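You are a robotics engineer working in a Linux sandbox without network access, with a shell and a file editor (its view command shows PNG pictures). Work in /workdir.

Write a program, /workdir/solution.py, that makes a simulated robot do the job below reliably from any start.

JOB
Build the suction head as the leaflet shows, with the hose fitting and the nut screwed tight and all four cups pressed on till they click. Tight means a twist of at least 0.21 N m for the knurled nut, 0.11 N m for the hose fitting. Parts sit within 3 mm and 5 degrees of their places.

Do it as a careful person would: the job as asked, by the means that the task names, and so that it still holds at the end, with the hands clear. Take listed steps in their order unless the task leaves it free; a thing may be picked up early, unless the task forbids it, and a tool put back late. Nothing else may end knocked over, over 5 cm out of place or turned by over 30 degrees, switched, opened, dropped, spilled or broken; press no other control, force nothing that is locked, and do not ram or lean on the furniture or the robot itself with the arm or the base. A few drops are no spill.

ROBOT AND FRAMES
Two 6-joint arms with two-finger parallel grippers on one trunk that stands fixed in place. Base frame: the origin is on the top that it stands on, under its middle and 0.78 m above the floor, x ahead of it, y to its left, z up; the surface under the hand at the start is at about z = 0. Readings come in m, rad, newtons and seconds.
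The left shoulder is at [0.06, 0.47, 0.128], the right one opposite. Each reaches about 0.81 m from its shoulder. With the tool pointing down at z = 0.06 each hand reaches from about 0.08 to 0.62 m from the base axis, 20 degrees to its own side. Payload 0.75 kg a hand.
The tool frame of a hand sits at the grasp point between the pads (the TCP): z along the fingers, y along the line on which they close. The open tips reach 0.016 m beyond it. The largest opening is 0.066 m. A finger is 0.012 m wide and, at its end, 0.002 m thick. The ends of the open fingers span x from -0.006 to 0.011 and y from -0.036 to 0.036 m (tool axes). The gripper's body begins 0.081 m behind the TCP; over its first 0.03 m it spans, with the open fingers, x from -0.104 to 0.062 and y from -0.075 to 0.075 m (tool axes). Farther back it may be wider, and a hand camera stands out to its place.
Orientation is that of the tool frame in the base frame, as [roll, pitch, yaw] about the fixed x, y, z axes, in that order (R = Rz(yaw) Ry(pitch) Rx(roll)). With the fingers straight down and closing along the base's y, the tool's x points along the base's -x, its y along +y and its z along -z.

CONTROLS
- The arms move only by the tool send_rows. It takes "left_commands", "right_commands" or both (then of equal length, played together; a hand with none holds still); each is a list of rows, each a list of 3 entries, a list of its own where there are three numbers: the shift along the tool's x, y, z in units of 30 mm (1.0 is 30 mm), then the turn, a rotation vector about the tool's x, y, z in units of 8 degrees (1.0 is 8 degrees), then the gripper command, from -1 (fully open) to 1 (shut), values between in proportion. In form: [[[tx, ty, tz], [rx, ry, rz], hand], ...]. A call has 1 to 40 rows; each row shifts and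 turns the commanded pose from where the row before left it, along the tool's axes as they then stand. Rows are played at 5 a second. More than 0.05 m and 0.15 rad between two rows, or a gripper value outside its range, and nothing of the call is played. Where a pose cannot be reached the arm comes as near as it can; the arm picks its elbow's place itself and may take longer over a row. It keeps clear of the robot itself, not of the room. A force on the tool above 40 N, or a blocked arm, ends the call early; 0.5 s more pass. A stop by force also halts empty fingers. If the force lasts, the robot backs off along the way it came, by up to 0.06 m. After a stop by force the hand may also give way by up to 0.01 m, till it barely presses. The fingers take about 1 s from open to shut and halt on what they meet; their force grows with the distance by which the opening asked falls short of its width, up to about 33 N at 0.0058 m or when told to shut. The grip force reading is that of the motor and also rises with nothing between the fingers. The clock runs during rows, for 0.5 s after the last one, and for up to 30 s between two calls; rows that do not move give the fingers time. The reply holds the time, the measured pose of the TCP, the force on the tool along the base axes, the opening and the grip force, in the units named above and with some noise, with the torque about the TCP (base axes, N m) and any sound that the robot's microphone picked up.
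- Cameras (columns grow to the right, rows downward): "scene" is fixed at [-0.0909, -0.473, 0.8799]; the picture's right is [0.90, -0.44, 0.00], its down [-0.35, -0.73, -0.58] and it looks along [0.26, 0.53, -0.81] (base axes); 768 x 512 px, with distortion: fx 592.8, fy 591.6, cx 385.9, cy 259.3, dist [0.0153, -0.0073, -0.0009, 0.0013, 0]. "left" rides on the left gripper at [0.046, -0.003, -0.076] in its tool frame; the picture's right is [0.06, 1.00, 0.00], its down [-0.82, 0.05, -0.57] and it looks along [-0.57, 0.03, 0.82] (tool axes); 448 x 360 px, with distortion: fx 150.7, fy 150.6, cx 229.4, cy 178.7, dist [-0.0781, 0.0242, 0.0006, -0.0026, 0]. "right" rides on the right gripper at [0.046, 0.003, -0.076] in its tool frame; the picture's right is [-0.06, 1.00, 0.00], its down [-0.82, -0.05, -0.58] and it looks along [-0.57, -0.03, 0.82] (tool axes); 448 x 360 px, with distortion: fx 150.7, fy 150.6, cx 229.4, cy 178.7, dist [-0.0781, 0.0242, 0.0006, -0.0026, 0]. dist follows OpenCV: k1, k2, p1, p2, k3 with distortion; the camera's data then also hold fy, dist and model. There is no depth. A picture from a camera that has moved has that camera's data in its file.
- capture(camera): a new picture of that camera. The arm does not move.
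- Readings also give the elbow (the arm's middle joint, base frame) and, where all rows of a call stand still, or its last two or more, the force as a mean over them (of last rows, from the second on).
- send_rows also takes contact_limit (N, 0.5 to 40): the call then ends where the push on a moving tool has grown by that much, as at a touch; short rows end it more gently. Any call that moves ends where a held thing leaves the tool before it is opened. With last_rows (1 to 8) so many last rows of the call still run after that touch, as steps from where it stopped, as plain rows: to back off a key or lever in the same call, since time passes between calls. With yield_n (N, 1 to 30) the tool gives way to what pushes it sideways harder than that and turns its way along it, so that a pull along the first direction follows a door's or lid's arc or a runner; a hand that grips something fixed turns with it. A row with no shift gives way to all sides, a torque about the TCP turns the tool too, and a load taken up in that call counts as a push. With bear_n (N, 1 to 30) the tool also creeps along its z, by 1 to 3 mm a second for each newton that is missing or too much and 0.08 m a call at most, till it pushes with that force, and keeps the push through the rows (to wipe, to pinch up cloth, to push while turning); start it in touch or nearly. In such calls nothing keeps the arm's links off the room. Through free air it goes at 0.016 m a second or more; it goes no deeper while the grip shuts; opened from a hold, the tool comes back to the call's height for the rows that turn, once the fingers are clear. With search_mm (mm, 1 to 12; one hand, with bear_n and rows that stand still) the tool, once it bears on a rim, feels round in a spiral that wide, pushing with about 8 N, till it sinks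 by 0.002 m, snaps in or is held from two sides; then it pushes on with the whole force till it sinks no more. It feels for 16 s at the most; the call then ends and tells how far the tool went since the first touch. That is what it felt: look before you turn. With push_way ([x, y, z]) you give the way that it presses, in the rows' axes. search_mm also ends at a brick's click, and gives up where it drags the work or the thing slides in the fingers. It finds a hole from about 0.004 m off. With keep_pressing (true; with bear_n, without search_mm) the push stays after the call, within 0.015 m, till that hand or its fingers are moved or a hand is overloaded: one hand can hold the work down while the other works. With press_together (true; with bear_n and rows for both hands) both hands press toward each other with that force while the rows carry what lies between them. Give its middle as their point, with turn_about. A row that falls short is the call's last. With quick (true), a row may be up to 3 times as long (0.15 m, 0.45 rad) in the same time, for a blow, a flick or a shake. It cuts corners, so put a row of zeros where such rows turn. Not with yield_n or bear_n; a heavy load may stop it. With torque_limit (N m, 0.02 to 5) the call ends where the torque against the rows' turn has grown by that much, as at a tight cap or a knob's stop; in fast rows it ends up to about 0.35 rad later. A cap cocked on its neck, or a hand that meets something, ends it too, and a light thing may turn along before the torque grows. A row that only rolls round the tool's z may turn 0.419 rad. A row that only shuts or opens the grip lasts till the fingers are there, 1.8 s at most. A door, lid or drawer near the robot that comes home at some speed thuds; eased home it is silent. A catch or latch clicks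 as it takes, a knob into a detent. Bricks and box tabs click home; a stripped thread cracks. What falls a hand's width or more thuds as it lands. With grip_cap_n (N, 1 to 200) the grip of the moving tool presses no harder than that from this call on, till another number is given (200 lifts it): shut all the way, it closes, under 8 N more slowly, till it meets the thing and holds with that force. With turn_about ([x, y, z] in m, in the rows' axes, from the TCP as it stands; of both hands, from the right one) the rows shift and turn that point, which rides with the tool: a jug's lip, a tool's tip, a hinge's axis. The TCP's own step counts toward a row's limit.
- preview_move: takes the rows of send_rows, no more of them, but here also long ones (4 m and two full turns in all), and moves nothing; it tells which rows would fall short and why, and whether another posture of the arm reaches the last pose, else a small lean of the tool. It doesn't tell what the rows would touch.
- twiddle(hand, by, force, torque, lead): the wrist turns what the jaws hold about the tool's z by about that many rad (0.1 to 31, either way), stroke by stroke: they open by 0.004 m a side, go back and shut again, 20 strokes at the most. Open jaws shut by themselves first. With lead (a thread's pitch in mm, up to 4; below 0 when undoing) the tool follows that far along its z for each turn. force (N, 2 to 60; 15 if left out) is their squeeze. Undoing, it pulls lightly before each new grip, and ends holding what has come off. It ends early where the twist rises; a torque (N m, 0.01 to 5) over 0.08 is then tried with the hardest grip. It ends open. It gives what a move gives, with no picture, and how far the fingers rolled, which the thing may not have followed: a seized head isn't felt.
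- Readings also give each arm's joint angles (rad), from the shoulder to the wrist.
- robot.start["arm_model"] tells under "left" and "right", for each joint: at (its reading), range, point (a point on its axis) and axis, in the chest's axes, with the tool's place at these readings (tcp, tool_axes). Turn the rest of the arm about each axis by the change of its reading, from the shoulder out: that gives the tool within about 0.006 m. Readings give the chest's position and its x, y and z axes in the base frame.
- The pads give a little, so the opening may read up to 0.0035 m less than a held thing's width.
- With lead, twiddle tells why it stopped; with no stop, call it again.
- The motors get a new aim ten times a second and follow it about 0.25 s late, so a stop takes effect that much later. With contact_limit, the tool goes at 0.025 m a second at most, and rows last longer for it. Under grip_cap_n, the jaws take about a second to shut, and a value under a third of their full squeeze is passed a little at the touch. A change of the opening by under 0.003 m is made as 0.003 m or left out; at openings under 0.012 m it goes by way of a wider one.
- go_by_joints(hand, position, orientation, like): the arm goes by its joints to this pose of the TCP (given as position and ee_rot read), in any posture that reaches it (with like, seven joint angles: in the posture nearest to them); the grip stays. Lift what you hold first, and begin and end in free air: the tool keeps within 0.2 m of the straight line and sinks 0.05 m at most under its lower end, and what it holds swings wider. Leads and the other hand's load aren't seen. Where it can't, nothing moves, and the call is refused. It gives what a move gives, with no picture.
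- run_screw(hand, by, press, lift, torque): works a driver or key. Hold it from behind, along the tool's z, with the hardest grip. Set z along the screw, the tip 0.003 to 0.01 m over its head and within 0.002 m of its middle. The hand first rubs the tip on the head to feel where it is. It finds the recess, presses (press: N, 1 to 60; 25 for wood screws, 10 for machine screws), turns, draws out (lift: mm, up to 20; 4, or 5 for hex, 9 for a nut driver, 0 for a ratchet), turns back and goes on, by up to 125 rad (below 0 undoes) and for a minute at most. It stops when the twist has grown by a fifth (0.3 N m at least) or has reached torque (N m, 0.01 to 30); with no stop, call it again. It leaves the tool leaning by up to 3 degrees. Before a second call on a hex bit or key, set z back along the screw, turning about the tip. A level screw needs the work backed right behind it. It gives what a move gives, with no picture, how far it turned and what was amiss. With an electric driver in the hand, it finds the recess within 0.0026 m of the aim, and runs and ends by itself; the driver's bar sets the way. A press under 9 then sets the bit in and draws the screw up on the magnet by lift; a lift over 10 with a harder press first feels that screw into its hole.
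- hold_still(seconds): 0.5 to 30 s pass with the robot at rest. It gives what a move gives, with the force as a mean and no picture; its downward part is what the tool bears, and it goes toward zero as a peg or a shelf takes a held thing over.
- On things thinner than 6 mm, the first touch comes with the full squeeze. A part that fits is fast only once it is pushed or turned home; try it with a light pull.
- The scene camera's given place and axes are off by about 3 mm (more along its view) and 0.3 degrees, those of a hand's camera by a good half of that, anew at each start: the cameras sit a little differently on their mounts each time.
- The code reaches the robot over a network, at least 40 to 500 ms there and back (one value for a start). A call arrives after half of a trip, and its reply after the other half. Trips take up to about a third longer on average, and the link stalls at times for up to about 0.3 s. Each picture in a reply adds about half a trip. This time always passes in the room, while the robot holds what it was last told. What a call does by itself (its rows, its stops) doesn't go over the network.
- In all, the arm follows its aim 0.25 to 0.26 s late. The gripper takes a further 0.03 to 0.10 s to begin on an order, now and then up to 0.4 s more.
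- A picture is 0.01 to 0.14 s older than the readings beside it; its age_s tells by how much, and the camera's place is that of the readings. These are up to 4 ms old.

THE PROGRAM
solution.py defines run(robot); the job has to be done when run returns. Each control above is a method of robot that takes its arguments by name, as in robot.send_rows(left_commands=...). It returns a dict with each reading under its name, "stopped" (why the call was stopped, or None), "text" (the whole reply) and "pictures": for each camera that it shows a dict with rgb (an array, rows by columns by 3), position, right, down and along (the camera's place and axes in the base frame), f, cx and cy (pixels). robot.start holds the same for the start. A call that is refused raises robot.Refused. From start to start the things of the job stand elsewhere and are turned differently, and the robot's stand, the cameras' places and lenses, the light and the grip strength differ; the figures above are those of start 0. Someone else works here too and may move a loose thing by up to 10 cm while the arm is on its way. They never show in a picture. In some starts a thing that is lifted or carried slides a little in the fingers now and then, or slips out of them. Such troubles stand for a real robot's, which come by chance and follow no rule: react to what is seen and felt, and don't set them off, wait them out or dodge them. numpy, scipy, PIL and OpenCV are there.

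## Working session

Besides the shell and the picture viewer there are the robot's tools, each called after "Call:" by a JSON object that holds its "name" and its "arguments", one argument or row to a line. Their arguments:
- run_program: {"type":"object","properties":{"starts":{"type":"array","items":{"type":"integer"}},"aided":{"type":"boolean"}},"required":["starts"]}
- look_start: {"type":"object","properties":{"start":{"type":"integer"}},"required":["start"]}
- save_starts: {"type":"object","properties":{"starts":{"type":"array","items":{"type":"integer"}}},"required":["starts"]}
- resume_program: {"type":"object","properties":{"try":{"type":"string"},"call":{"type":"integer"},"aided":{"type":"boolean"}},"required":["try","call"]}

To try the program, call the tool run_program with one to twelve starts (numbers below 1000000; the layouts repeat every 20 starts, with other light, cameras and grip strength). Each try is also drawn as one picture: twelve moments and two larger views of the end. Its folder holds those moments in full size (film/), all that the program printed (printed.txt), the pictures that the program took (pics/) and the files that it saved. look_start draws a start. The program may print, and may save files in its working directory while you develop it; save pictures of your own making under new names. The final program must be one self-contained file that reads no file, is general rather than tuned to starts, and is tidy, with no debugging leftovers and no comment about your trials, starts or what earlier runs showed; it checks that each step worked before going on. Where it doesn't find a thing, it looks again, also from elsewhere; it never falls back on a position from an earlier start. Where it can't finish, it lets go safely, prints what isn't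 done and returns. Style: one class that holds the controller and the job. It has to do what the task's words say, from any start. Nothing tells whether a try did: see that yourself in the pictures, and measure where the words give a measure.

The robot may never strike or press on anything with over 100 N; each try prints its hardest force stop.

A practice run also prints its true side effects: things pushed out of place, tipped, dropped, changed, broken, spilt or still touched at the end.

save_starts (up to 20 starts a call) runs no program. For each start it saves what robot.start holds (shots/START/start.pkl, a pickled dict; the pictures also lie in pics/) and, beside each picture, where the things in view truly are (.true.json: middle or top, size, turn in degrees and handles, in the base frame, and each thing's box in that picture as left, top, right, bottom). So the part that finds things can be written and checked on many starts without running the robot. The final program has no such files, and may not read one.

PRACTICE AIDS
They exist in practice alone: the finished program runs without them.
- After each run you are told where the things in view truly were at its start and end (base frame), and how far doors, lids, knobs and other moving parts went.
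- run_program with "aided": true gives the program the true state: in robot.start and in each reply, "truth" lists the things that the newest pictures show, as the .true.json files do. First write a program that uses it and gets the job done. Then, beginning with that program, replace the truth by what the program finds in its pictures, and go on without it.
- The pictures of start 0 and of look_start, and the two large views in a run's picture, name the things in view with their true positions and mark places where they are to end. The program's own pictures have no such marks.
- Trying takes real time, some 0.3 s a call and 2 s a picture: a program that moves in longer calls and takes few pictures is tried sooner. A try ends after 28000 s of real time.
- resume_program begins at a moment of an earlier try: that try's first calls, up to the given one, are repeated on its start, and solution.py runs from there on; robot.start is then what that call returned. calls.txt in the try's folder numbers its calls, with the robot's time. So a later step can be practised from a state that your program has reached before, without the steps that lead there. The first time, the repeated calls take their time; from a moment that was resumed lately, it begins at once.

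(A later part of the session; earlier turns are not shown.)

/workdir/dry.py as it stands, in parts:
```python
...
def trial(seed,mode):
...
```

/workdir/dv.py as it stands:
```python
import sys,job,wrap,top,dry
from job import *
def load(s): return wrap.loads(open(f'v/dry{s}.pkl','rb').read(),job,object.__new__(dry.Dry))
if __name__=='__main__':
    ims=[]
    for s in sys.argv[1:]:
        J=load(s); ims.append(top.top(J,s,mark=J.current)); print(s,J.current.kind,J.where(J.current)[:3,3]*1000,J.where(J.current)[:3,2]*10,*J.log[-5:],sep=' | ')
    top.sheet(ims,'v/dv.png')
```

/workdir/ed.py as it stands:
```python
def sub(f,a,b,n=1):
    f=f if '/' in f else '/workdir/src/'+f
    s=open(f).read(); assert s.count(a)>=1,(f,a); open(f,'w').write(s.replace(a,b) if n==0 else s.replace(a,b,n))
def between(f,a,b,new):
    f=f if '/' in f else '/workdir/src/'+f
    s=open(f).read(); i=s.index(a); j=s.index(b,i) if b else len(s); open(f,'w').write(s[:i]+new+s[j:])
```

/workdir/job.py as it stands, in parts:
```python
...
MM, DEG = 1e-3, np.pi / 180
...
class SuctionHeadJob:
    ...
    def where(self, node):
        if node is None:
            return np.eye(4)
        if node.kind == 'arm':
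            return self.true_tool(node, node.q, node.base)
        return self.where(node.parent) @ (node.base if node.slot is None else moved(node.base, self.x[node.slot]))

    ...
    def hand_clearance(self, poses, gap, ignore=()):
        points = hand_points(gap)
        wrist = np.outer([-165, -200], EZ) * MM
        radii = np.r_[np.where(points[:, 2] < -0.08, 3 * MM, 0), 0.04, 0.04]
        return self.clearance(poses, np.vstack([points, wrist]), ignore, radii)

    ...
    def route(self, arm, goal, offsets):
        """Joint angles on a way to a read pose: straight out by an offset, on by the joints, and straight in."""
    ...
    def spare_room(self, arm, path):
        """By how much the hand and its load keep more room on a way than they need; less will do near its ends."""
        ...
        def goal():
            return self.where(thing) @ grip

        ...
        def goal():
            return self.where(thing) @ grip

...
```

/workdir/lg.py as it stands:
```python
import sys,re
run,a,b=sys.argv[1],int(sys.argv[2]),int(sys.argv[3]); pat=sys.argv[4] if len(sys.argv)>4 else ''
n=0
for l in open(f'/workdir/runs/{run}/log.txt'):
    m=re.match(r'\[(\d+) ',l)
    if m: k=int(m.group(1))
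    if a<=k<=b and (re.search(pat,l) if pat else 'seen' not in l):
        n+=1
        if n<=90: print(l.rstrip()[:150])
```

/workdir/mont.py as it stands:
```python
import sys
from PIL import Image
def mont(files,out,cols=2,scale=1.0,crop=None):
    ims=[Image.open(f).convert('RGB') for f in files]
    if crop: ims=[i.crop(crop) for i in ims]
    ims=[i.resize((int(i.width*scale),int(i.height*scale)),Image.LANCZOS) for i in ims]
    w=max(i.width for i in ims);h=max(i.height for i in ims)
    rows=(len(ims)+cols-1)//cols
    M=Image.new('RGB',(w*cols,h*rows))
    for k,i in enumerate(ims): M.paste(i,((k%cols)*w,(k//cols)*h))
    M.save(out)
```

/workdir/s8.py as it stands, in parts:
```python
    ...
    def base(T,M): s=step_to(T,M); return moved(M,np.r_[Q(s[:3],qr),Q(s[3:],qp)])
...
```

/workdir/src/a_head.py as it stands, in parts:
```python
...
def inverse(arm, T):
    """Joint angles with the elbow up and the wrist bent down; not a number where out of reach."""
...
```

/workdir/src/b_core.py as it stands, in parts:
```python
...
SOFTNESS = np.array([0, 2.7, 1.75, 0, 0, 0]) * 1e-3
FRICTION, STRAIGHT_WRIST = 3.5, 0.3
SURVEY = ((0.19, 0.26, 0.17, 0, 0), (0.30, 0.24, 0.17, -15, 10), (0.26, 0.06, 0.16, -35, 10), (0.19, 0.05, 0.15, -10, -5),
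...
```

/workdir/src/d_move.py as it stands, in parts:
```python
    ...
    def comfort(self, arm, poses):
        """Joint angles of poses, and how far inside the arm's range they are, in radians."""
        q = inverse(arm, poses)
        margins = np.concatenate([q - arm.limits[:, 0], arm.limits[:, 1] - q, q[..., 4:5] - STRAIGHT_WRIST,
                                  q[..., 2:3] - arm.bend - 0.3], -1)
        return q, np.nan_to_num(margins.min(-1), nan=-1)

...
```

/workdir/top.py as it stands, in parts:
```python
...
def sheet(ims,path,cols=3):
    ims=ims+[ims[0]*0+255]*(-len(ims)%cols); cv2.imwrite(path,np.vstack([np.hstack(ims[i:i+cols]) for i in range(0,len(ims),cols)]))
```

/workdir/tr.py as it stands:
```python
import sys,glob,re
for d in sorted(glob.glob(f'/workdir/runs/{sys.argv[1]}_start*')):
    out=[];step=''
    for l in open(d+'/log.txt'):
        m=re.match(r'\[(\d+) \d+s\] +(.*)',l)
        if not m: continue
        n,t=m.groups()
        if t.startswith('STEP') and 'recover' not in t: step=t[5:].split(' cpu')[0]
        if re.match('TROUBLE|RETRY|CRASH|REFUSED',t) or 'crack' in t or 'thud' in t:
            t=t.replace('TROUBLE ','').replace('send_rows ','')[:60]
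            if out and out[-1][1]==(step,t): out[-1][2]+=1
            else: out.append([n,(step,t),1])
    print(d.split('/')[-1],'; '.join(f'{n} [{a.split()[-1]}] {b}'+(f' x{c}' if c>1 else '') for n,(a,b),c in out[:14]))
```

```bash
cd /workdir; cat > nf.py <<'E'
import dry,sys,top
from dry import *
ims=[]
class D(Dry):
    def best_route(s,arm,goal):
        try: return super().best_route(arm,goal)
        except RuntimeError:
            print(s.step,s.log[-2:],'held',arm.held and arm.held.kind,'from',arm.base[:3,3]*1000,arm.base[:3,2]*10,arm.q/DEG,'to',goal[:3,3]*1000,goal[:3,2]*10,inverse(arm,goal)/DEG)
            print(' room',s.hand_clearance(np.array([s.where(arm),goal]),max(arm.gap,arm.asked))*1000,[None if p is None else round(s.spare_room(arm,p)*1000) for p in [s.route(arm,goal,np.array([[0,0,z],[0,0,z]])) for z in (0,.03,.06,.1)]])
            ims.append(top.top(s,'x',mark=s.current)); raise
dry.Dry=D
for s in sys.argv[1:]: trial(int(s),3)
top.sheet(ims,'v/dv.png')
E
python3 nf.py 172 72 | cut -c1-400
```

```text
(no output)
```

```bash
cd /workdir; sed -i 's/^dry.Dry=D/dry.Dry=D; import job/; s/^for s in sys.argv\[1:\]: trial(int(s),3)/import builtins; P=print\ndef print(*a): P(*a,file=sys.stderr)\nfor s in sys.argv[1:]:\n    try: trial(int(s),3)\n    except Exception as e: print(e)/' nf.py; python3 nf.py 172 72 2>&1 | cut -c1-400
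```

```text
put on the cups ['move cup right 1.6 55.0 [327. -83.   6.]', 'route 5 -1.7'] held cup from [ 208. -147.   76.] [ 4.  3. -8.] [  78.   -4.  133.  -41.   35. -168.] to [333. -88.  53.] [-6.  5. -6.] [  35.   38.   84.   53.   83. -125.]
 room [16. 19.] [-34, -30, None, None]
recover ['route 5 -1.7', 'TROUBLE no free way for the right arm'] held cup from [ 208. -147.  128.] [ 4.  3. -8.] [  78.  -10.  128.  -33.   44. -179.] to [ 208. -147.   50.] [ 4.  3. -8.] [  78.   -1.  135.  -48.   30. -161.]
 room [21. 16.] [None, None, None, None]
lay on the gasket ['TROUBLE slip', 'fetch gasket left 2.1 0.0'] held gasket from [403.  27.  79.] [ -0.   0. -10.] [ -52.   47.   45.    0.   88. -146.] to [202. -75. 106.] [  0.   0. -10.] [ -75.   48.   37.    0.   94. -175.]
 room [31. 21.] [None, None, None, None]
```

```bash
cd /workdir; python3 - <<'E'
from ed import *
sub('d_move.py',"""[q - arm.limits[:, 0], arm.limits[:, 1] - q, q[..., 4:5] - STRAIGHT_WRIST,
                                  q[..., 2:3] - arm.bend - 0.3], -1)""","""[q - arm.limits[:, 0] - RESERVE, arm.limits[:, 1] - RESERVE - q,
                                  q[..., 4:5] - STRAIGHT_WRIST, q[..., 2:3] - arm.bend - 0.3], -1)""")
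sub('b_core.py',"FRICTION, STRAIGHT_WRIST = 3.5, 0.3","FRICTION, STRAIGHT_WRIST, RESERVE = 3.5, 0.3, np.array([0, 0, 0, 0.2, 0, 0.3])")
E
./build.sh; python3 dry.py 3 "[172,72]"; cp full.py solution.py
```

```text
172 ok 22s moves 17 drags 4 routes 14 slips 11  
72 ok 8s moves 9 drags 0 routes 7 slips 4  
```

Call:
{"name": "run_program", "arguments": {
  "starts": [61,62,64,66,67,69,70,71,72,73,74,75]
}}

```text
start 61: the program ran to its end; ended at 1317 s after 722 calls; force stops 0; side effects: none; picture: runs/033_start61/film.png
truly, at the start (base frame, m): manifold block middle [0.281, -0.002, 0.037], turned -116.0 degrees; fibre gasket middle [0.417, 0.107, 0.016], turned -90.0 degrees; clamp plate middle [0.417, -0.143, 0.018], turned -90.0 degrees; cup stem middle [0.297, 0.295, 0.034], turned -4.0 degrees; cup stem middle [0.351, 0.352, 0.008], turned 163.0 degrees; cup stem middle [0.332, 0.212, 0.034], turned 57.0 degrees; cup stem middle [0.247, 0.32, 0.028], turned 17.0 degrees; bellows cup middle [0.291, -0.257, 0.019], turned 177.0 degrees; bellows cup middle [0.305, -0.323, 0.019], turned 60.0 degrees; bellows cup middle [0.457, -0.31, 0.019], turned 83.0 degrees; bellows cup middle [0.235, -0.371, 0.012], turned -173.0 degrees; knurled nut middle [0.434, 0.248, 0.016], turned 61.0 degrees; hose fitting middle [0.204, -0.195, 0.014], turned -171.0 degrees; suction kit board middle [0.342, -0.018, 0.012], turned -90.0 degrees; letter m middle [0.561, -0.088, 0.03], turned -98.0 degrees; suction head leaflet middle [0.575, 0.175, 0.133], turned -90.0 degrees
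truly, at the end (base frame, m): manifold block middle [0.28, -0.004, 0.037], turned -116.0 degrees; fibre gasket middle [0.287, 0.009, 0.039], turned -115.0 degrees; clamp plate middle [0.287, 0.01, 0.05], turned -116.0 degrees; cup stem middle [0.268, -0.03, 0.053], turned 21.0 degrees; cup stem middle [0.323, 0.085, 0.053], turned -1.0 degrees; cup stem middle [0.25, -0.066, 0.053], turned 80.0 degrees; cup stem middle [0.306, 0.049, 0.053], turned 6.0 degrees; bellows cup middle [0.323, 0.085, 0.084], turned 164.0 degrees; bellows cup middle [0.268, -0.03, 0.084], turned 91.0 degrees; bellows cup middle [0.306, 0.049, 0.084], turned 129.0 degrees; bellows cup middle [0.25, -0.066, 0.084], turned 178.0 degrees; knurled nut middle [0.287, 0.01, 0.064], turned 71.0 degrees; hose fitting middle [0.234, -0.1, 0.047], turned -146.0 degrees; letter a middle [0.64, -0.364, 0.072], turned -11.0 degrees; letter w middle [0.659, -0.434, 0.072], turned -101.0 degrees; letter r middle [0.641, -0.304, 0.072], turned -101.0 degrees
The suction head is built.

start 62: the program ran to its end; ended at 1623 s after 898 calls; force stops 0; side effects: none; picture: runs/033_start62/film.png
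truly, at the start (base frame, m): manifold block middle [0.232, -0.013, 0.037], turned -90.0 degrees; fibre gasket middle [0.367, 0.157, 0.016], turned -90.0 degrees; clamp plate middle [0.367, -0.093, 0.018], turned -90.0 degrees; cup stem middle [0.329, 0.304, 0.034], turned 152.0 degrees; cup stem middle [0.262, 0.411, 0.008], turned 172.0 degrees; cup stem middle [0.173, 0.234, 0.034], turned 17.0 degrees; cup stem middle [0.122, -0.158, 0.008], turned 95.0 degrees; bellows cup middle [0.294, -0.16, 0.019], turned 156.0 degrees; bellows cup middle [0.307, -0.037, 0.019], turned 58.0 degrees; bellows cup middle [0.272, -0.229, 0.019], turned 38.0 degrees; bellows cup middle [0.446, -0.228, 0.012], turned -151.0 degrees; knurled nut middle [0.152, 0.129, 0.013], turned -52.0 degrees; hose fitting middle [0.184, -0.266, 0.017], turned -37.0 degrees; letter a middle [0.59, -0.314, 0.072], turned -11.0 degrees; suction kit board middle [0.292, 0.032, 0.012], turned -90.0 degrees; letter w middle [0.609, -0.384, 0.072], turned -101.0 degrees
truly, at the end (base frame, m): manifold block middle [0.23, -0.012, 0.037], turned -91.0 degrees; fibre gasket middle [0.231, 0.003, 0.039], turned -91.0 degrees; clamp plate middle [0.231, 0.004, 0.05], turned -90.0 degrees; cup stem middle [0.231, 0.047, 0.053], turned 116.0 degrees; cup stem middle [0.231, 0.087, 0.053], turned -25.0 degrees; cup stem middle [0.231, -0.04, 0.053], turned 10.0 degrees; cup stem middle [0.23, -0.08, 0.053], turned -65.0 degrees; bellows cup middle [0.231, 0.047, 0.084], turned 167.0 degrees; bellows cup middle [0.231, 0.087, 0.084], turned 56.0 degrees; bellows cup middle [0.23, -0.08, 0.084], turned 13.0 degrees; bellows cup middle [0.231, -0.04, 0.084], turned -58.0 degrees; knurled nut middle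 [0.231, 0.003, 0.064], turned -25.0 degrees; hose fitting middle [0.229, -0.119, 0.047], turned -91.0 degrees; letter w middle [0.609, -0.384, 0.072], turned -101.0 degrees; suction head leaflet middle [0.525, 0.225, 0.133], turned -90.0 degrees; letter a middle [0.59, -0.314, 0.072], turned -11.0 degrees
The suction head is built.

start 64: the program ran to its end; ended at 1238 s after 723 calls; force stops 0; side effects: none; picture: runs/033_start64/film.png
truly, at the start (base frame, m): manifold block middle [0.232, -0.063, 0.037], turned -90.0 degrees; fibre gasket middle [0.367, 0.107, 0.016], turned -90.0 degrees; clamp plate middle [0.367, -0.143, 0.018], turned -90.0 degrees; cup stem middle [0.205, 0.35, 0.008], turned -5.0 degrees; cup stem middle [0.244, 0.113, 0.034], turned 69.0 degrees; cup stem middle [0.309, 0.038, 0.034], turned 94.0 degrees; cup stem middle [0.122, 0.171, 0.008], turned 46.0 degrees; bellows cup middle [0.358, -0.317, 0.019], turned 175.0 degrees; bellows cup middle [0.216, -0.319, 0.019], turned -179.0 degrees; bellows cup middle [0.288, -0.251, 0.019], turned -122.0 degrees; bellows cup middle [0.304, -0.045, 0.019], turned -6.0 degrees; knurled nut middle [0.165, 0.035, 0.016], turned -160.0 degrees; hose fitting middle [0.39, -0.277, 0.017], turned 97.0 degrees; suction head leaflet middle [0.525, 0.175, 0.133], turned -90.0 degrees; suction kit board middle [0.292, -0.018, 0.012], turned -90.0 degrees; letter r middle [0.591, -0.304, 0.072], turned -101.0 degrees
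truly, at the end (base frame, m): manifold block middle [0.23, -0.065, 0.037], turned -91.0 degrees; fibre gasket middle [0.23, -0.05, 0.039], turned -91.0 degrees; clamp plate middle [0.231, -0.049, 0.05], turned -91.0 degrees; cup stem middle [0.232, 0.034, 0.053], turned 117.0 degrees; cup stem middle [0.229, -0.094, 0.053], turned 60.0 degrees; cup stem middle [0.228, -0.134, 0.053], turned 91.0 degrees; cup stem middle [0.231, -0.006, 0.053], turned 72.0 degrees; bellows cup middle [0.229, -0.094, 0.084], turned -144.0 degrees; bellows cup middle [0.228, -0.134, 0.084], turned -161.0 degrees; bellows cup middle [0.231, -0.006, 0.084], turned -94.0 degrees; bellows cup middle [0.232, 0.034, 0.084], turned 11.0 degrees; knurled nut middle [0.23, -0.05, 0.064], turned 152.0 degrees; hose fitting middle [0.228, -0.172, 0.047], turned -29.0 degrees; letter a middle [0.59, -0.364, 0.072], turned -11.0 degrees; letter w middle [0.609, -0.434, 0.072], turned -101.0 degrees; letter r middle [0.591, -0.304, 0.072], turned -101.0 degrees
The suction head is built.

start 66: the program ran to its end; ended at 1248 s after 686 calls; force stops 0; side effects: none; picture: runs/033_start66/film.png
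truly, at the start (base frame, m): manifold block middle [0.232, -0.063, 0.037], turned -90.0 degrees; fibre gasket middle [0.367, 0.107, 0.016], turned -90.0 degrees; clamp plate middle [0.367, -0.143, 0.018], turned -90.0 degrees; cup stem middle [0.394, 0.274, 0.034], turned 167.0 degrees; cup stem middle [0.192, 0.322, 0.028], turned 116.0 degrees; cup stem middle [0.27, 0.292, 0.034], turned -62.0 degrees; cup stem middle [0.167, 0.127, 0.034], turned -56.0 degrees; bellows cup middle [0.392, -0.347, 0.019], turned -142.0 degrees; bellows cup middle [0.267, -0.301, 0.019], turned 81.0 degrees; bellows cup middle [0.315, -0.147, 0.019], turned -177.0 degrees; bellows cup middle [0.431, -0.1, 0.013], turned -60.0 degrees; knurled nut middle [0.152, 0.05, 0.013], turned -92.0 degrees; hose fitting middle [0.228, -0.228, 0.017], turned -71.0 degrees; suction head leaflet middle [0.525, 0.175, 0.133], turned -90.0 degrees; suction kit board middle [0.292, -0.018, 0.012], turned -90.0 degrees; letter m middle [0.511, -0.088, 0.03], turned -98.0 degrees
truly, at the end (base frame, m): manifold block middle [0.231, -0.064, 0.037], turned -91.0 degrees; fibre gasket middle [0.232, -0.05, 0.039], turned -91.0 degrees; clamp plate middle [0.231, -0.049, 0.05], turned -91.0 degrees; cup stem middle [0.231, -0.093, 0.053], turned 115.0 degrees; cup stem middle [0.233, 0.035, 0.053], turned 94.0 degrees; cup stem middle [0.232, -0.005, 0.053], turned -91.0 degrees; cup stem middle [0.23, -0.133, 0.053], turned -70.0 degrees; bellows cup middle [0.23, -0.133, 0.084], turned -107.0 degrees; bellows cup middle [0.231, -0.093, 0.084], turned 105.0 degrees; bellows cup middle [0.232, -0.005, 0.084], turned 119.0 degrees; bellows cup middle [0.233, 0.035, 0.084], turned -65.0 degrees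; knurled nut middle [0.231, -0.049, 0.064], turned -104.0 degrees; hose fitting middle [0.229, -0.171, 0.047], turned 29.0 degrees; letter a middle [0.59, -0.364, 0.072], turned -11.0 degrees; letter w middle [0.609, -0.434, 0.072], turned -101.0 degrees; letter r middle [0.591, -0.304, 0.072], turned -101.0 degrees
The suction head is built.

start 67: the program ran to its end; ended at 99 s after 55 calls; force stops 0; side effects: head fitting is still touched; picture: runs/033_start67/film.png
truly, at the start (base frame, m): manifold block middle [0.169, 0.014, 0.035], turned 117.0 degrees; fibre gasket middle [0.367, 0.107, 0.016], turned -90.0 degrees; clamp plate middle [0.367, -0.143, 0.018], turned -90.0 degrees; cup stem middle [0.296, 0.058, 0.034], turned 176.0 degrees; cup stem middle [0.296, -0.106, 0.034], turned -39.0 degrees; cup stem middle [0.373, 0.267, 0.034], turned -41.0 degrees; cup stem middle [0.278, 0.163, 0.034], turned 143.0 degrees; bellows cup middle [0.183, -0.284, 0.019], turned -14.0 degrees; bellows cup middle [0.448, -0.332, 0.012], turned 68.0 degrees; bellows cup middle [0.234, -0.22, 0.019], turned -95.0 degrees; bellows cup middle [0.294, -0.031, 0.019], turned -147.0 degrees; knurled nut middle [0.298, 0.221, 0.016], turned -84.0 degrees; hose fitting middle [0.244, -0.149, 0.017], turned -59.0 degrees; suction head leaflet middle [0.525, 0.175, 0.133], turned -90.0 degrees; suction kit board middle [0.292, -0.018, 0.012], turned -90.0 degrees; letter m middle [0.511, -0.088, 0.03], turned -98.0 degrees
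truly, at the end (base frame, m): manifold block middle [0.169, 0.014, 0.035], turned 117.0 degrees; fibre gasket middle [0.367, 0.107, 0.016], turned -90.0 degrees; clamp plate middle [0.367, -0.143, 0.018], turned -90.0 degrees; cup stem middle [0.296, 0.058, 0.034], turned 176.0 degrees; cup stem middle [0.296, -0.106, 0.034], turned -39.0 degrees; cup stem middle [0.373, 0.267, 0.034], turned -41.0 degrees; cup stem middle [0.278, 0.163, 0.034], turned 143.0 degrees; bellows cup middle [0.183, -0.284, 0.019], turned -14.0 degrees; bellows cup middle [0.234, -0.22, 0.019], turned -95.0 degrees; bellows cup middle [0.294, -0.031, 0.019], turned -147.0 degrees; knurled nut middle [0.298, 0.221, 0.016], turned -84.0 degrees; hose fitting middle [0.292, -0.153, 0.031], turned -20.0 degrees; suction kit board middle [0.292, -0.018, 0.012], turned -90.0 degrees; letter m middle [0.511, -0.088, 0.03], turned -98.0 degrees; letter r middle [0.591, -0.304, 0.072], turned -101.0 degrees; letter a middle [0.59, -0.364, 0.072], turned -11.0 degrees
CRASH

start 69: the program ran to its end; ended at 1349 s after 648 calls; force stops 3, the hardest at 40 N; side effects: none; picture: runs/033_start69/film.png
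truly, at the start (base frame, m): manifold block middle [0.212, -0.016, 0.035], turned 162.0 degrees; fibre gasket middle [0.417, 0.107, 0.016], turned -90.0 degrees; clamp plate middle [0.417, -0.143, 0.018], turned -90.0 degrees; cup stem middle [0.34, 0.135, 0.034], turned 163.0 degrees; cup stem middle [0.171, 0.261, 0.008], turned 46.0 degrees; cup stem middle [0.42, 0.31, 0.034], turned -47.0 degrees; cup stem middle [0.23, -0.145, 0.034], turned 171.0 degrees; bellows cup middle [0.296, -0.165, 0.019], turned -174.0 degrees; bellows cup middle [0.466, -0.334, 0.019], turned 91.0 degrees; bellows cup middle [0.26, -0.326, 0.019], turned 35.0 degrees; bellows cup middle [0.315, -0.239, 0.019], turned -71.0 degrees; knurled nut middle [0.413, 0.242, 0.016], turned -35.0 degrees; hose fitting middle [0.363, -0.149, 0.017], turned 43.0 degrees; suction kit board middle [0.342, -0.018, 0.012], turned -90.0 degrees; suction head leaflet middle [0.575, 0.175, 0.133], turned -90.0 degrees; letter m middle [0.561, -0.088, 0.03], turned -98.0 degrees
truly, at the end (base frame, m): manifold block middle [0.305, -0.006, 0.037], turned -100.0 degrees; fibre gasket middle [0.307, 0.008, 0.039], turned -100.0 degrees; clamp plate middle [0.307, 0.009, 0.05], turned -101.0 degrees; cup stem middle [0.323, 0.091, 0.053], turned -101.0 degrees; cup stem middle [0.292, -0.074, 0.053], turned 164.0 degrees; bellows cup middle [0.323, 0.091, 0.084], turned 149.0 degrees; bellows cup middle [0.292, -0.074, 0.084], turned 149.0 degrees; bellows cup middle [0.299, -0.035, 0.084], turned 60.0 degrees; bellows cup middle [0.316, 0.052, 0.084], turned -65.0 degrees; knurled nut middle [0.307, 0.008, 0.064], turned -81.0 degrees; hose fitting middle [0.285, -0.112, 0.047], turned -25.0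 degrees; letter a middle [0.64, -0.364, 0.072], turned -11.0 degrees; letter w middle [0.659, -0.434, 0.072], turned -101.0 degrees
The suction head is built.

start 70: the program ran to its end; ended at 1290 s after 691 calls; force stops 0; side effects: none; picture: runs/033_start70/film.png
truly, at the start (base frame, m): manifold block middle [0.232, -0.063, 0.037], turned -90.0 degrees; fibre gasket middle [0.367, 0.107, 0.016], turned -90.0 degrees; clamp plate middle [0.367, -0.143, 0.018], turned -90.0 degrees; cup stem middle [0.124, 0.124, 0.008], turned -95.0 degrees; cup stem middle [0.152, 0.176, 0.028], turned 28.0 degrees; cup stem middle [0.31, -0.046, 0.034], turned 155.0 degrees; cup stem middle [0.262, 0.131, 0.034], turned 144.0 degrees; bellows cup middle [0.146, -0.043, 0.012], turned 113.0 degrees; bellows cup middle [0.17, -0.137, 0.019], turned 36.0 degrees; bellows cup middle [0.302, -0.103, 0.019], turned 50.0 degrees; bellows cup middle [0.212, -0.303, 0.019], turned -132.0 degrees; knurled nut middle [0.321, 0.306, 0.016], turned 104.0 degrees; hose fitting middle [0.364, -0.348, 0.017], turned -74.0 degrees; suction kit board middle [0.292, -0.018, 0.012], turned -90.0 degrees; suction head leaflet middle [0.525, 0.175, 0.133], turned -90.0 degrees; letter m middle [0.511, -0.088, 0.03], turned -98.0 degrees
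truly, at the end (base frame, m): manifold block middle [0.232, -0.064, 0.037], turned -90.0 degrees; fibre gasket middle [0.232, -0.049, 0.039], turned -90.0 degrees; clamp plate middle [0.232, -0.049, 0.05], turned -90.0 degrees; cup stem middle [0.232, -0.093, 0.053], turned 139.0 degrees; cup stem middle [0.233, 0.034, 0.053], turned 31.0 degrees; cup stem middle [0.232, -0.133, 0.053], turned 161.0 degrees; cup stem middle [0.232, -0.005, 0.053], turned 130.0 degrees; bellows cup middle [0.233, 0.034, 0.084], turned 33.0 degrees; bellows cup middle [0.232, -0.093, 0.084], turned 81.0 degrees; bellows cup middle [0.232, -0.005, 0.084], turned 72.0 degrees; bellows cup middle [0.232, -0.133, 0.084], turned -115.0 degrees; knurled nut middle [0.232, -0.049, 0.064], turned 12.0 degrees; hose fitting middle [0.231, -0.171, 0.047], turned 88.0 degrees; letter a middle [0.59, -0.364, 0.072], turned -11.0 degrees; letter w middle [0.609, -0.434, 0.072], turned -101.0 degrees; letter r middle [0.591, -0.304, 0.072], turned -101.0 degrees
The suction head is built.

start 71: the program ran to its end; ended at 1562 s after 913 calls; force stops 0; side effects: none; picture: runs/033_start71/film.png
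truly, at the start (base frame, m): manifold block middle [0.232, -0.013, 0.037], turned -90.0 degrees; fibre gasket middle [0.367, 0.157, 0.016], turned -90.0 degrees; clamp plate middle [0.367, -0.093, 0.018], turned -90.0 degrees; cup stem middle [0.227, 0.369, 0.028], turned 160.0 degrees; cup stem middle [0.304, 0.058, 0.034], turned -88.0 degrees; cup stem middle [0.122, 0.109, 0.008], turned -89.0 degrees; cup stem middle [0.174, 0.023, 0.034], turned 67.0 degrees; bellows cup middle [0.311, -0.119, 0.019], turned 63.0 degrees; bellows cup middle [0.431, -0.163, 0.013], turned -168.0 degrees; bellows cup middle [0.309, -0.192, 0.019], turned -144.0 degrees; bellows cup middle [0.391, -0.307, 0.013], turned -23.0 degrees; knurled nut middle [0.357, 0.322, 0.016], turned 25.0 degrees; hose fitting middle [0.21, -0.272, 0.017], turned -140.0 degrees; suction kit board middle [0.292, 0.032, 0.012], turned -90.0 degrees; suction head leaflet middle [0.525, 0.225, 0.133], turned -90.0 degrees; letter r middle [0.591, -0.254, 0.072], turned -101.0 degrees
truly, at the end (base frame, m): manifold block middle [0.23, -0.011, 0.037], turned -90.0 degrees; fibre gasket middle [0.231, 0.004, 0.039], turned -90.0 degrees; clamp plate middle [0.231, 0.005, 0.05], turned 89.0 degrees; cup stem middle [0.231, 0.088, 0.053], turned 125.0 degrees; cup stem middle [0.231, -0.039, 0.053], turned -104.0 degrees; cup stem middle [0.231, 0.048, 0.053], turned 141.0 degrees; cup stem middle [0.23, -0.079, 0.053], turned 57.0 degrees; bellows cup middle [0.231, 0.088, 0.084], turned 81.0 degrees; bellows cup middle [0.231, 0.048, 0.084], turned -141.0 degrees; bellows cup middle [0.231, -0.039, 0.084], turned -125.0 degrees; bellows cup middle [0.23, -0.079, 0.084], turned -160.0 degrees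; knurled nut middle [0.23, 0.004, 0.064], turned -30.0 degrees; hose fitting middle [0.23, -0.118, 0.047], turned 29.0 degrees; suction head leaflet middle [0.525, 0.225, 0.133], turned -90.0 degrees; letter w middle [0.609, -0.384, 0.072], turned -101.0 degrees; letter a middle [0.59, -0.314, 0.072], turned -11.0 degrees
The suction head is built.

start 72: the program ran to its end; ended at 830 s after 497 calls; force stops 0; side effects: none; picture: runs/033_start72/film.png
truly, at the start (base frame, m): manifold block middle [0.236, -0.173, 0.035], turned -13.0 degrees; fibre gasket middle [0.417, 0.057, 0.016], turned -90.0 degrees; clamp plate middle [0.417, -0.193, 0.018], turned -90.0 degrees; cup stem middle [0.226, 0.103, 0.034], turned -30.0 degrees; cup stem middle [0.362, 0.071, 0.034], turned 30.0 degrees; cup stem middle [0.414, 0.27, 0.028], turned -152.0 degrees; cup stem middle [0.309, 0.074, 0.034], turned -132.0 degrees; bellows cup middle [0.271, -0.294, 0.019], turned -55.0 degrees; bellows cup middle [0.224, -0.363, 0.019], turned -38.0 degrees; bellows cup middle [0.344, -0.298, 0.019], turned -172.0 degrees; bellows cup middle [0.495, -0.374, 0.013], turned 91.0 degrees; knurled nut middle [0.399, 0.217, 0.016], turned -34.0 degrees; hose fitting middle [0.36, -0.394, 0.017], turned -24.0 degrees; letter a middle [0.64, -0.414, 0.072], turned -11.0 degrees; letter w middle [0.659, -0.484, 0.072], turned -101.0 degrees; letter r middle [0.641, -0.354, 0.072], turned -101.0 degrees
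truly, at the end (base frame, m): manifold block middle [0.248, -0.073, 0.037], turned -90.0 degrees; fibre gasket middle [0.417, 0.057, 0.016], turned -90.0 degrees; clamp plate middle [0.417, -0.193, 0.018], turned -90.0 degrees; cup stem middle [0.226, 0.103, 0.034], turned -30.0 degrees; cup stem middle [0.362, 0.071, 0.034], turned 30.0 degrees; cup stem middle [0.414, 0.27, 0.028], turned -152.0 degrees; cup stem middle [0.309, 0.074, 0.034], turned -132.0 degrees; bellows cup middle [0.271, -0.294, 0.019], turned -55.0 degrees; bellows cup middle [0.224, -0.363, 0.019], turned -38.0 degrees; bellows cup middle [0.344, -0.298, 0.019], turned -172.0 degrees; bellows cup middle [0.495, -0.374, 0.013], turned 91.0 degrees; knurled nut middle [0.323, 0.19, 0.016], turned -35.0 degrees; hose fitting middle [0.36, -0.394, 0.017], turned -22.0 degrees; letter a middle [0.64, -0.414, 0.072], turned -11.0 degrees; letter w middle [0.659, -0.484, 0.072], turned -101.0 degrees; letter r middle [0.641, -0.354, 0.072], turned -101.0 degrees
Not done: put in the hose fitting, tighten the hose fitting, lay on the gasket, put in the stems, lay on the clamp plate, put on the nut, tighten the nut, put on the cups, press on the cups. Last trouble: the fitting is not where it was.

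start 73: the program ran to its end; ended at 1812 s after 872 calls; force stops 0; side effects: none; picture: runs/033_start73/film.png
truly, at the start (base frame, m): manifold block middle [0.157, -0.031, 0.035], turned -104.0 degrees; fibre gasket middle [0.367, 0.107, 0.016], turned -90.0 degrees; clamp plate middle [0.367, -0.143, 0.018], turned -90.0 degrees; cup stem middle [0.311, 0.212, 0.034], turned -99.0 degrees; cup stem middle [0.271, -0.004, 0.034], turned 110.0 degrees; cup stem middle [0.369, 0.353, 0.008], turned 164.0 degrees; cup stem middle [0.185, 0.267, 0.034], turned -99.0 degrees; bellows cup middle [0.42, -0.175, 0.019], turned 169.0 degrees; bellows cup middle [0.176, -0.374, 0.012], turned -158.0 degrees; bellows cup middle [0.245, -0.371, 0.012], turned -125.0 degrees; bellows cup middle [0.349, -0.286, 0.019], turned 129.0 degrees; knurled nut middle [0.291, 0.265, 0.016], turned -54.0 degrees; hose fitting middle [0.177, -0.198, 0.017], turned 75.0 degrees; letter m middle [0.511, -0.088, 0.03], turned -98.0 degrees; suction kit board middle [0.292, -0.018, 0.012], turned -90.0 degrees; letter r middle [0.591, -0.304, 0.072], turned -101.0 degrees
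truly, at the end (base frame, m): manifold block middle [0.213, -0.025, 0.037], turned -90.0 degrees; fibre gasket middle [0.212, -0.011, 0.039], turned -90.0 degrees; clamp plate middle [0.212, -0.011, 0.05], turned -91.0 degrees; cup stem middle [0.213, -0.055, 0.053], turned -124.0 degrees; cup stem middle [0.212, -0.094, 0.053], turned 119.0 degrees; cup stem middle [0.214, 0.073, 0.053], turned -12.0 degrees; cup stem middle [0.214, 0.033, 0.053], turned -102.0 degrees; bellows cup middle [0.214, 0.073, 0.084], turned -159.0 degrees; bellows cup middle [0.212, -0.094, 0.084], turned -139.0 degrees; bellows cup middle [0.213, -0.055, 0.084], turned -138.0 degrees; bellows cup middle [0.214, 0.033, 0.084], turned 172.0 degrees; knurled nut middle [0.213, -0.01, 0.064], turned -140.0 degrees; hose fitting middle [0.212, -0.132, 0.047], turned -16.0 degrees; letter a middle [0.59, -0.364, 0.072], turned -11.0 degrees; letter w middle [0.609, -0.434, 0.072], turned -101.0 degrees; letter r middle [0.591, -0.304, 0.072], turned -101.0 degrees
The suction head is built.

start 74: the program ran to its end; ended at 1588 s after 800 calls; force stops 0; side effects: none; picture: runs/033_start74/film.png
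truly, at the start (base frame, m): manifold block middle [0.192, -0.04, 0.035], turned -170.0 degrees; fibre gasket middle [0.356, 0.061, 0.016], turned -90.0 degrees; clamp plate middle [0.357, -0.189, 0.018], turned -90.0 degrees; cup stem middle [0.226, 0.306, 0.008], turned 17.0 degrees; cup stem middle [0.173, -0.146, 0.034], turned -95.0 degrees; cup stem middle [0.364, 0.236, 0.034], turned 116.0 degrees; cup stem middle [0.298, 0.14, 0.034], turned 95.0 degrees; bellows cup middle [0.227, -0.384, 0.019], turned -20.0 degrees; bellows cup middle [0.239, -0.205, 0.019], turned -72.0 degrees; bellows cup middle [0.206, -0.303, 0.019], turned -136.0 degrees; bellows cup middle [0.431, -0.258, 0.012], turned 80.0 degrees; knurled nut middle [0.258, 0.096, 0.016], turned 56.0 degrees; hose fitting middle [0.369, -0.361, 0.017], turned -138.0 degrees; suction head leaflet middle [0.525, 0.125, 0.133], turned -90.0 degrees; suction kit board middle [0.282, -0.064, 0.012], turned -90.0 degrees; letter m middle [0.511, -0.138, 0.03], turned -98.0 degrees
truly, at the end (base frame, m): manifold block middle [0.262, -0.011, 0.037], turned -90.0 degrees; fibre gasket middle [0.262, 0.003, 0.039], turned -90.0 degrees; clamp plate middle [0.263, 0.005, 0.05], turned -90.0 degrees; cup stem middle [0.263, 0.088, 0.053], turned 61.0 degrees; cup stem middle [0.263, -0.08, 0.053], turned -106.0 degrees; cup stem middle [0.263, 0.048, 0.053], turned 165.0 degrees; cup stem middle [0.263, -0.04, 0.053], turned 144.0 degrees; bellows cup middle [0.263, -0.08, 0.084], turned 7.0 degrees; bellows cup middle [0.263, 0.088, 0.084], turned -81.0 degrees; bellows cup middle [0.263, -0.04, 0.084], turned -115.0 degrees; bellows cup middle [0.263, 0.048, 0.084], turned -24.0 degrees;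 knurled nut middle [0.262, 0.004, 0.064], turned 34.0 degrees; hose fitting middle [0.262, -0.118, 0.047], turned 96.0 degrees; letter a middle [0.59, -0.414, 0.072], turned -11.0 degrees; letter r middle [0.591, -0.354, 0.072], turned -101.0 degrees; letter box middle [0.616, -0.433, 0.047], turned -102.0 degrees
The suction head is built.

start 75: the program ran to its end; ended at 1361 s after 722 calls; force stops 0; side effects: none; picture: runs/033_start75/film.png
truly, at the start (base frame, m): manifold block middle [0.251, -0.071, 0.037], turned 88.0 degrees; fibre gasket middle [0.417, 0.107, 0.016], turned -90.0 degrees; clamp plate middle [0.417, -0.143, 0.018], turned -90.0 degrees; cup stem middle [0.443, 0.277, 0.034], turned 94.0 degrees; cup stem middle [0.227, 0.296, 0.034], turned 72.0 degrees; cup stem middle [0.353, -0.028, 0.034], turned -63.0 degrees; cup stem middle [0.371, 0.085, 0.034], turned 95.0 degrees; bellows cup middle [0.353, -0.372, 0.012], turned 169.0 degrees; bellows cup middle [0.356, -0.094, 0.019], turned -2.0 degrees; bellows cup middle [0.355, -0.227, 0.019], turned 149.0 degrees; bellows cup middle [0.396, -0.366, 0.012], turned 4.0 degrees; knurled nut middle [0.342, 0.214, 0.016], turned 5.0 degrees; hose fitting middle [0.433, -0.288, 0.017], turned -112.0 degrees; suction kit board middle [0.342, -0.018, 0.012], turned -90.0 degrees; suction head leaflet middle [0.575, 0.175, 0.133], turned -90.0 degrees; letter m middle [0.561, -0.088, 0.03], turned -98.0 degrees
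truly, at the end (base frame, m): manifold block middle [0.252, -0.069, 0.037], turned 88.0 degrees; fibre gasket middle [0.252, -0.084, 0.039], turned -92.0 degrees; clamp plate middle [0.251, -0.085, 0.05], turned -92.0 degrees; cup stem middle [0.253, -0.04, 0.053], turned 101.0 degrees; cup stem middle [0.254, -0.001, 0.053], turned 53.0 degrees; cup stem middle [0.249, -0.168, 0.053], turned -49.0 degrees; bellows cup middle [0.25, -0.128, 0.084], turned 76.0 degrees; bellows cup middle [0.254, -0.001, 0.084], turned -14.0 degrees; bellows cup middle [0.253, -0.04, 0.084], turned 31.0 degrees; bellows cup middle [0.249, -0.168, 0.084], turned 3.0 degrees; knurled nut middle [0.252, -0.084, 0.064], turned -139.0 degrees; hose fitting middle [0.255, 0.037, 0.047], turned 38.0 degrees; letter a middle [0.64, -0.364, 0.072], turned -11.0 degrees; letter w middle [0.659, -0.434, 0.072], turned -101.0 degrees; letter r middle [0.641, -0.304, 0.072], turned -101.0 degrees
The suction head is built.
```

```bash
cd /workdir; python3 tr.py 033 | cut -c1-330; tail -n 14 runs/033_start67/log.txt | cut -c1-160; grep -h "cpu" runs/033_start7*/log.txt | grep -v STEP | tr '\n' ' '
```

```text
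033_start61 191 [stems] RETRY stem 22.63; 194 [stems] the block is not where it was
033_start62 303 [stems] the stem cannot be brought to its place; 596 [nut] RETRY nut 7.86
033_start64 275 [stems] the stem slipped out of the fingers
033_start66 
033_start67 55 [ready] CRASH Traceback (most recent call last):
033_start69 274 [stems] the stem cannot be brought to its place
033_start70 
033_start71 79 [fitting] the fitting slipped out of the fingers; 217 [gasket] the gasket slipped out of the fingers x2; 421 [stems] the stem is not in the fingers (0.0145)
033_start72 183 [fitting] the fitting is not in the fingers (0.0); 272 [fitting] the fitting cannot be brought to its place; 366 [fitting] the fitting is not in the fingers (0.0); 378 [fitting] the fitting is not where it was x2; 410 [fitting] the fitting is not in the fingers (0.0); 422 [fitting] the fitting is not where it was
033_start73 
033_start74 203 [gasket] the gasket slipped out of the fingers; 428 [stems] RETRY stem 15.61
033_start75 326 [plate] RETRY plate 34.25; 352 [plate] the plate is not down
    self.view_load(arm, base)
    ~~~~~~~~~~~~~~^^^^^^^^^^^
  File "/workdir/wrap.py", line 43, in view_load
    v=super().view_load(arm,*others); t=s.robot.truth
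  File "/workdir/job.py", line 1494, in view_load
    view = self.check(arm, *others)
  File "/workdir/job.py", line 1185, in check
    there = self.confirm(view, thing)
  File "/workdir/job.py", line 1206, in confirm
    self.loosen(thing, spread([3, 3, 3], [6, 6, 3]) if thing.parent.kind == 'arm' else spread([0.5, 0.5, 3], [6, 6, 0.5]))
                                                       ^^^^^^^^^^^^^^^^^
AttributeError: 'NoneType' object has no attribute 'kind'

[55 99s] cpu 19
[691 1290s] cpu 46 [913 1562s] cpu 62 [497 830s] cpu 93 [872 1812s] cpu 51 [800 1588s] cpu 49 [722 1361s] cpu 44 
```

```bash
cd /workdir; python3 lg.py 033_start72 60 150 | grep -v "load\|seek" | cut -c1-130 | head -60
```

```text
[64 105s] reach block right error [-3.   0.1 -1.2 -0.3 -0.8 -0.6]
[66 107s] take block gap 0.0559 centred by 0.53
[75 125s] line up block [ 0.1 -0.3  0.1] [0.3 0.4 1. ]
[79 131s] route 5 -0.09556101500326
[83 136s] block at [244.8 -55.2  38.3] [ 0.4 -0.1]
[84 137s] STEP put in the hose fitting cpu 21
[89 146s] inspect fitting -51 0.09 [406.   85.3  21.8] [ 49.5 -23.8  10.7] 48
[113 179s] spot fitting [ 378.8 -387.9   12. ] 0.25 -10 0.13 87
[113 179s] spot fitting [383.9 136.6  22. ] 0.24 12 0.16 51
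[113 179s] spot fitting [383.8 112.   22. ] 0.17 -19 0.13 56
[117 187s] inspect fitting -24 0.12 [415.7 156.9  12.4] [11.3  2.8 -2.2] 45
[141 221s] spot fitting [394.2 102.7  12. ] 0.43 20 0.17 56
[141 221s] spot fitting [541.5   4.8  12. ] 0.3 0 -0.15 90
[141 221s] spot fitting [509.8 -36.2  34. ] 0.27 0 -0.14 94
[141 221s] spot fitting [486.4 -67.1  50. ] 0.25 -30 0.09 58
[141 221s] spot fitting [542.7 185.4  12. ] 0.23 0 -0.14 90
[145 230s] inspect fitting -51 0.09 [407.5 102.1  24.3] [50.1  1.7 13.6] 99
```

```bash
cd /workdir; grep "spot fitting\|inspect fitting\|move fitting" runs/033_start72/log.txt | grep -n "" | awk 'NR<=12 || /-3[6-9][0-9]/' | cut -c1-120 | head -40; python3 lg.py 033_start67 48 55 "." | cut -c1-140; ls runs/033_start72/pics | grep png | head -16 | tr '\n' ' '
python3 - <<'E'
from mont import mont
import glob
f=sorted(glob.glob('runs/033_start72/pics/*right.png'))[:6]; print(f)
mont(f,'v/a.png',3,1.15)
E
```

```text
1:[28 36s] spot fitting [ 378.8 -387.7   12. ] 0.24 -4 0.14 87
2:[28 36s] spot fitting [389.2 137.9  12. ] 0.1 -10 0.14 56
3:[51 77s] spot fitting [541.8   5.9  12. ] 0.32 0 -0.15 91
4:[51 77s] spot fitting [391.8  72.2  12. ] 0.31 -31 0.11 48
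5:[51 77s] spot fitting [392.1 137.7  12. ] 0.3 4 0.15 180
6:[51 77s] spot fitting [509.5 -36.   34. ] 0.3 0 -0.15 90
7:[51 77s] spot fitting [385.9 114.5  22. ] 0.29 19 0.17 57
8:[89 146s] inspect fitting -51 0.09 [406.   85.3  21.8] [ 49.5 -23.8  10.7] 48
9:[113 179s] spot fitting [ 378.8 -387.9   12. ] 0.25 -10 0.13 87
10:[113 179s] spot fitting [383.9 136.6  22. ] 0.24 12 0.16 51
11:[113 179s] spot fitting [383.8 112.   22. ] 0.17 -19 0.13 56
12:[117 187s] inspect fitting -24 0.12 [415.7 156.9  12.4] [11.3  2.8 -2.2] 45
27:[217 343s] spot fitting [ 378.8 -387.8   12. ] 0.27 -7 0.14 87
35:[240 377s] spot fitting [ 376.6 -387.1   12. ] 0.19 9 0.16 89
44:[306 494s] spot fitting [ 379.2 -388.    12. ] 0.27 -15 0.12 89
51:[329 527s] spot fitting [ 377.5 -386.8   12. ] 0.19 2 0.15 90
[48 86s] take fitting gap 0.0235 centred by -0.89
[49 86s]    seen board 20:1.00 block 36:0.89 gasket 0:0.00 plate 8:1.00
[49 86s]    load fitting 0.34 turn 2.2 [ 0.  -0.1 -0.2]
[52 95s]    seen board 134:0.63 block 21:0.71 gasket 0:0.00 plate 44:0.84
[52 95s]    load fitting 0.46 turn 2.6 [-2.4 -0.4  4.7]
[55 99s]    seen board 122:0.48 block 0:0.00 gasket 0:0.00 plate 66:0.83
[55 99s] CRASH Traceback (most recent call last):
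  File "solution.py", line 8, in run
    try: J.run()
         ~~~~~^^
  File "/workdir/job.py", line 1917, in run
    trouble = self.attempt(self.recover if trouble else step)
  File "/workdir/job.py", line 1903, in attempt
    action()
    ~~~~~~^^
  File "/workdir/job.py", line 1671, in settle_block
    if all(self.clear_away(part, self.block.shape, T) for part in in_way):
       ~~~^^^^^^^^^^^^^^^^^^^^^^^^^^^^^^^^^^^^^^^^^^^^^^^^^^^^^^^^^^^^^^^
  File "/workdir/job.py", line 1671, in <genexpr>
    if all(self.clear_away(part, self.block.shape, T) for part in in_way):
           ~~~~~~~~~~~~~~~^^^^^^^^^^^^^^^^^^^^^^^^^^^
  File "/workdir/job.py", line 1616, in clear_away
    return self.stand_up(part, self.where(part)[:3, 3], (form, T))
           ~~~~~~~~~~~~~^^^^^^^^^^^^^^^^^^^^^^^^^^^^^^^^^^^^^^^^^^
  File "/workdir/job.py", line 1585, in stand_up
    return (self.move(part, self.free_spots(part, near, avoid), TILTS)
            ~~~~~~~~~^^^^^^^^^^^^^^^^^^^^^^^^^^^^^^^^^^^^^^^^^^^^^^^^^
  File "/workdir/job.py", line 1565, in move
    self.set_down(way.arm, way.goal)
    ~~~~~~~~~~~~~^^^^^^^^^^^^^^^^^^^
  File "/workdir/job.py", line 1551, in set_down
    goal = self.line_up(arm, self.board, inv(self.where(self.board)) @ T, 0)
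  File "/workdir/job.py", line 1516, in line_up
    self.view_load(arm, base)
    ~~~~~~~~~~~~~~^^^^^^^^^^^
  File "/workdir/wrap.py", line 43, in view_load
    v=super().view_load(arm,*others); t=s.robot.truth
  File "/workdir/job.py", line 1494, in view_load
    view = self.check(arm, *others)
  File "/workdir/job.py", line 1185, in check
    there = self.confirm(view, thing)
  File "/workdir/job.py", line 1206, in confirm
    self.loosen(thing, spread([3, 3, 3], [6, 6, 3]) if thing.parent.kind == 'arm' else spread([0.5, 0.5, 3], [6, 6, 0.5]))
                                                       ^^^^^^^^^^^^^^^^^
AttributeError: 'NoneType' object has no attribute 'kind'
[55 99s] cpu 19
000_left.png 000_right.png 000_scene.png 007_scene.png 009_left.png 012_left.png 014_left.png 016_left.png 019_left.png 023_right.png 025_right.png 027_right.png 030_right.png 032_right.png 035_scene.png 037_left.png ['runs/033_start72/pics/000_right.png', 'runs/033_start72/pics/023_right.png', 'runs/033_start72/pics/025_right.png', 'runs/033_start72/pics/027_right.png', 'runs/033_start72/pics/030_right.png', 'runs/033_start72/pics/032_right.png']
```

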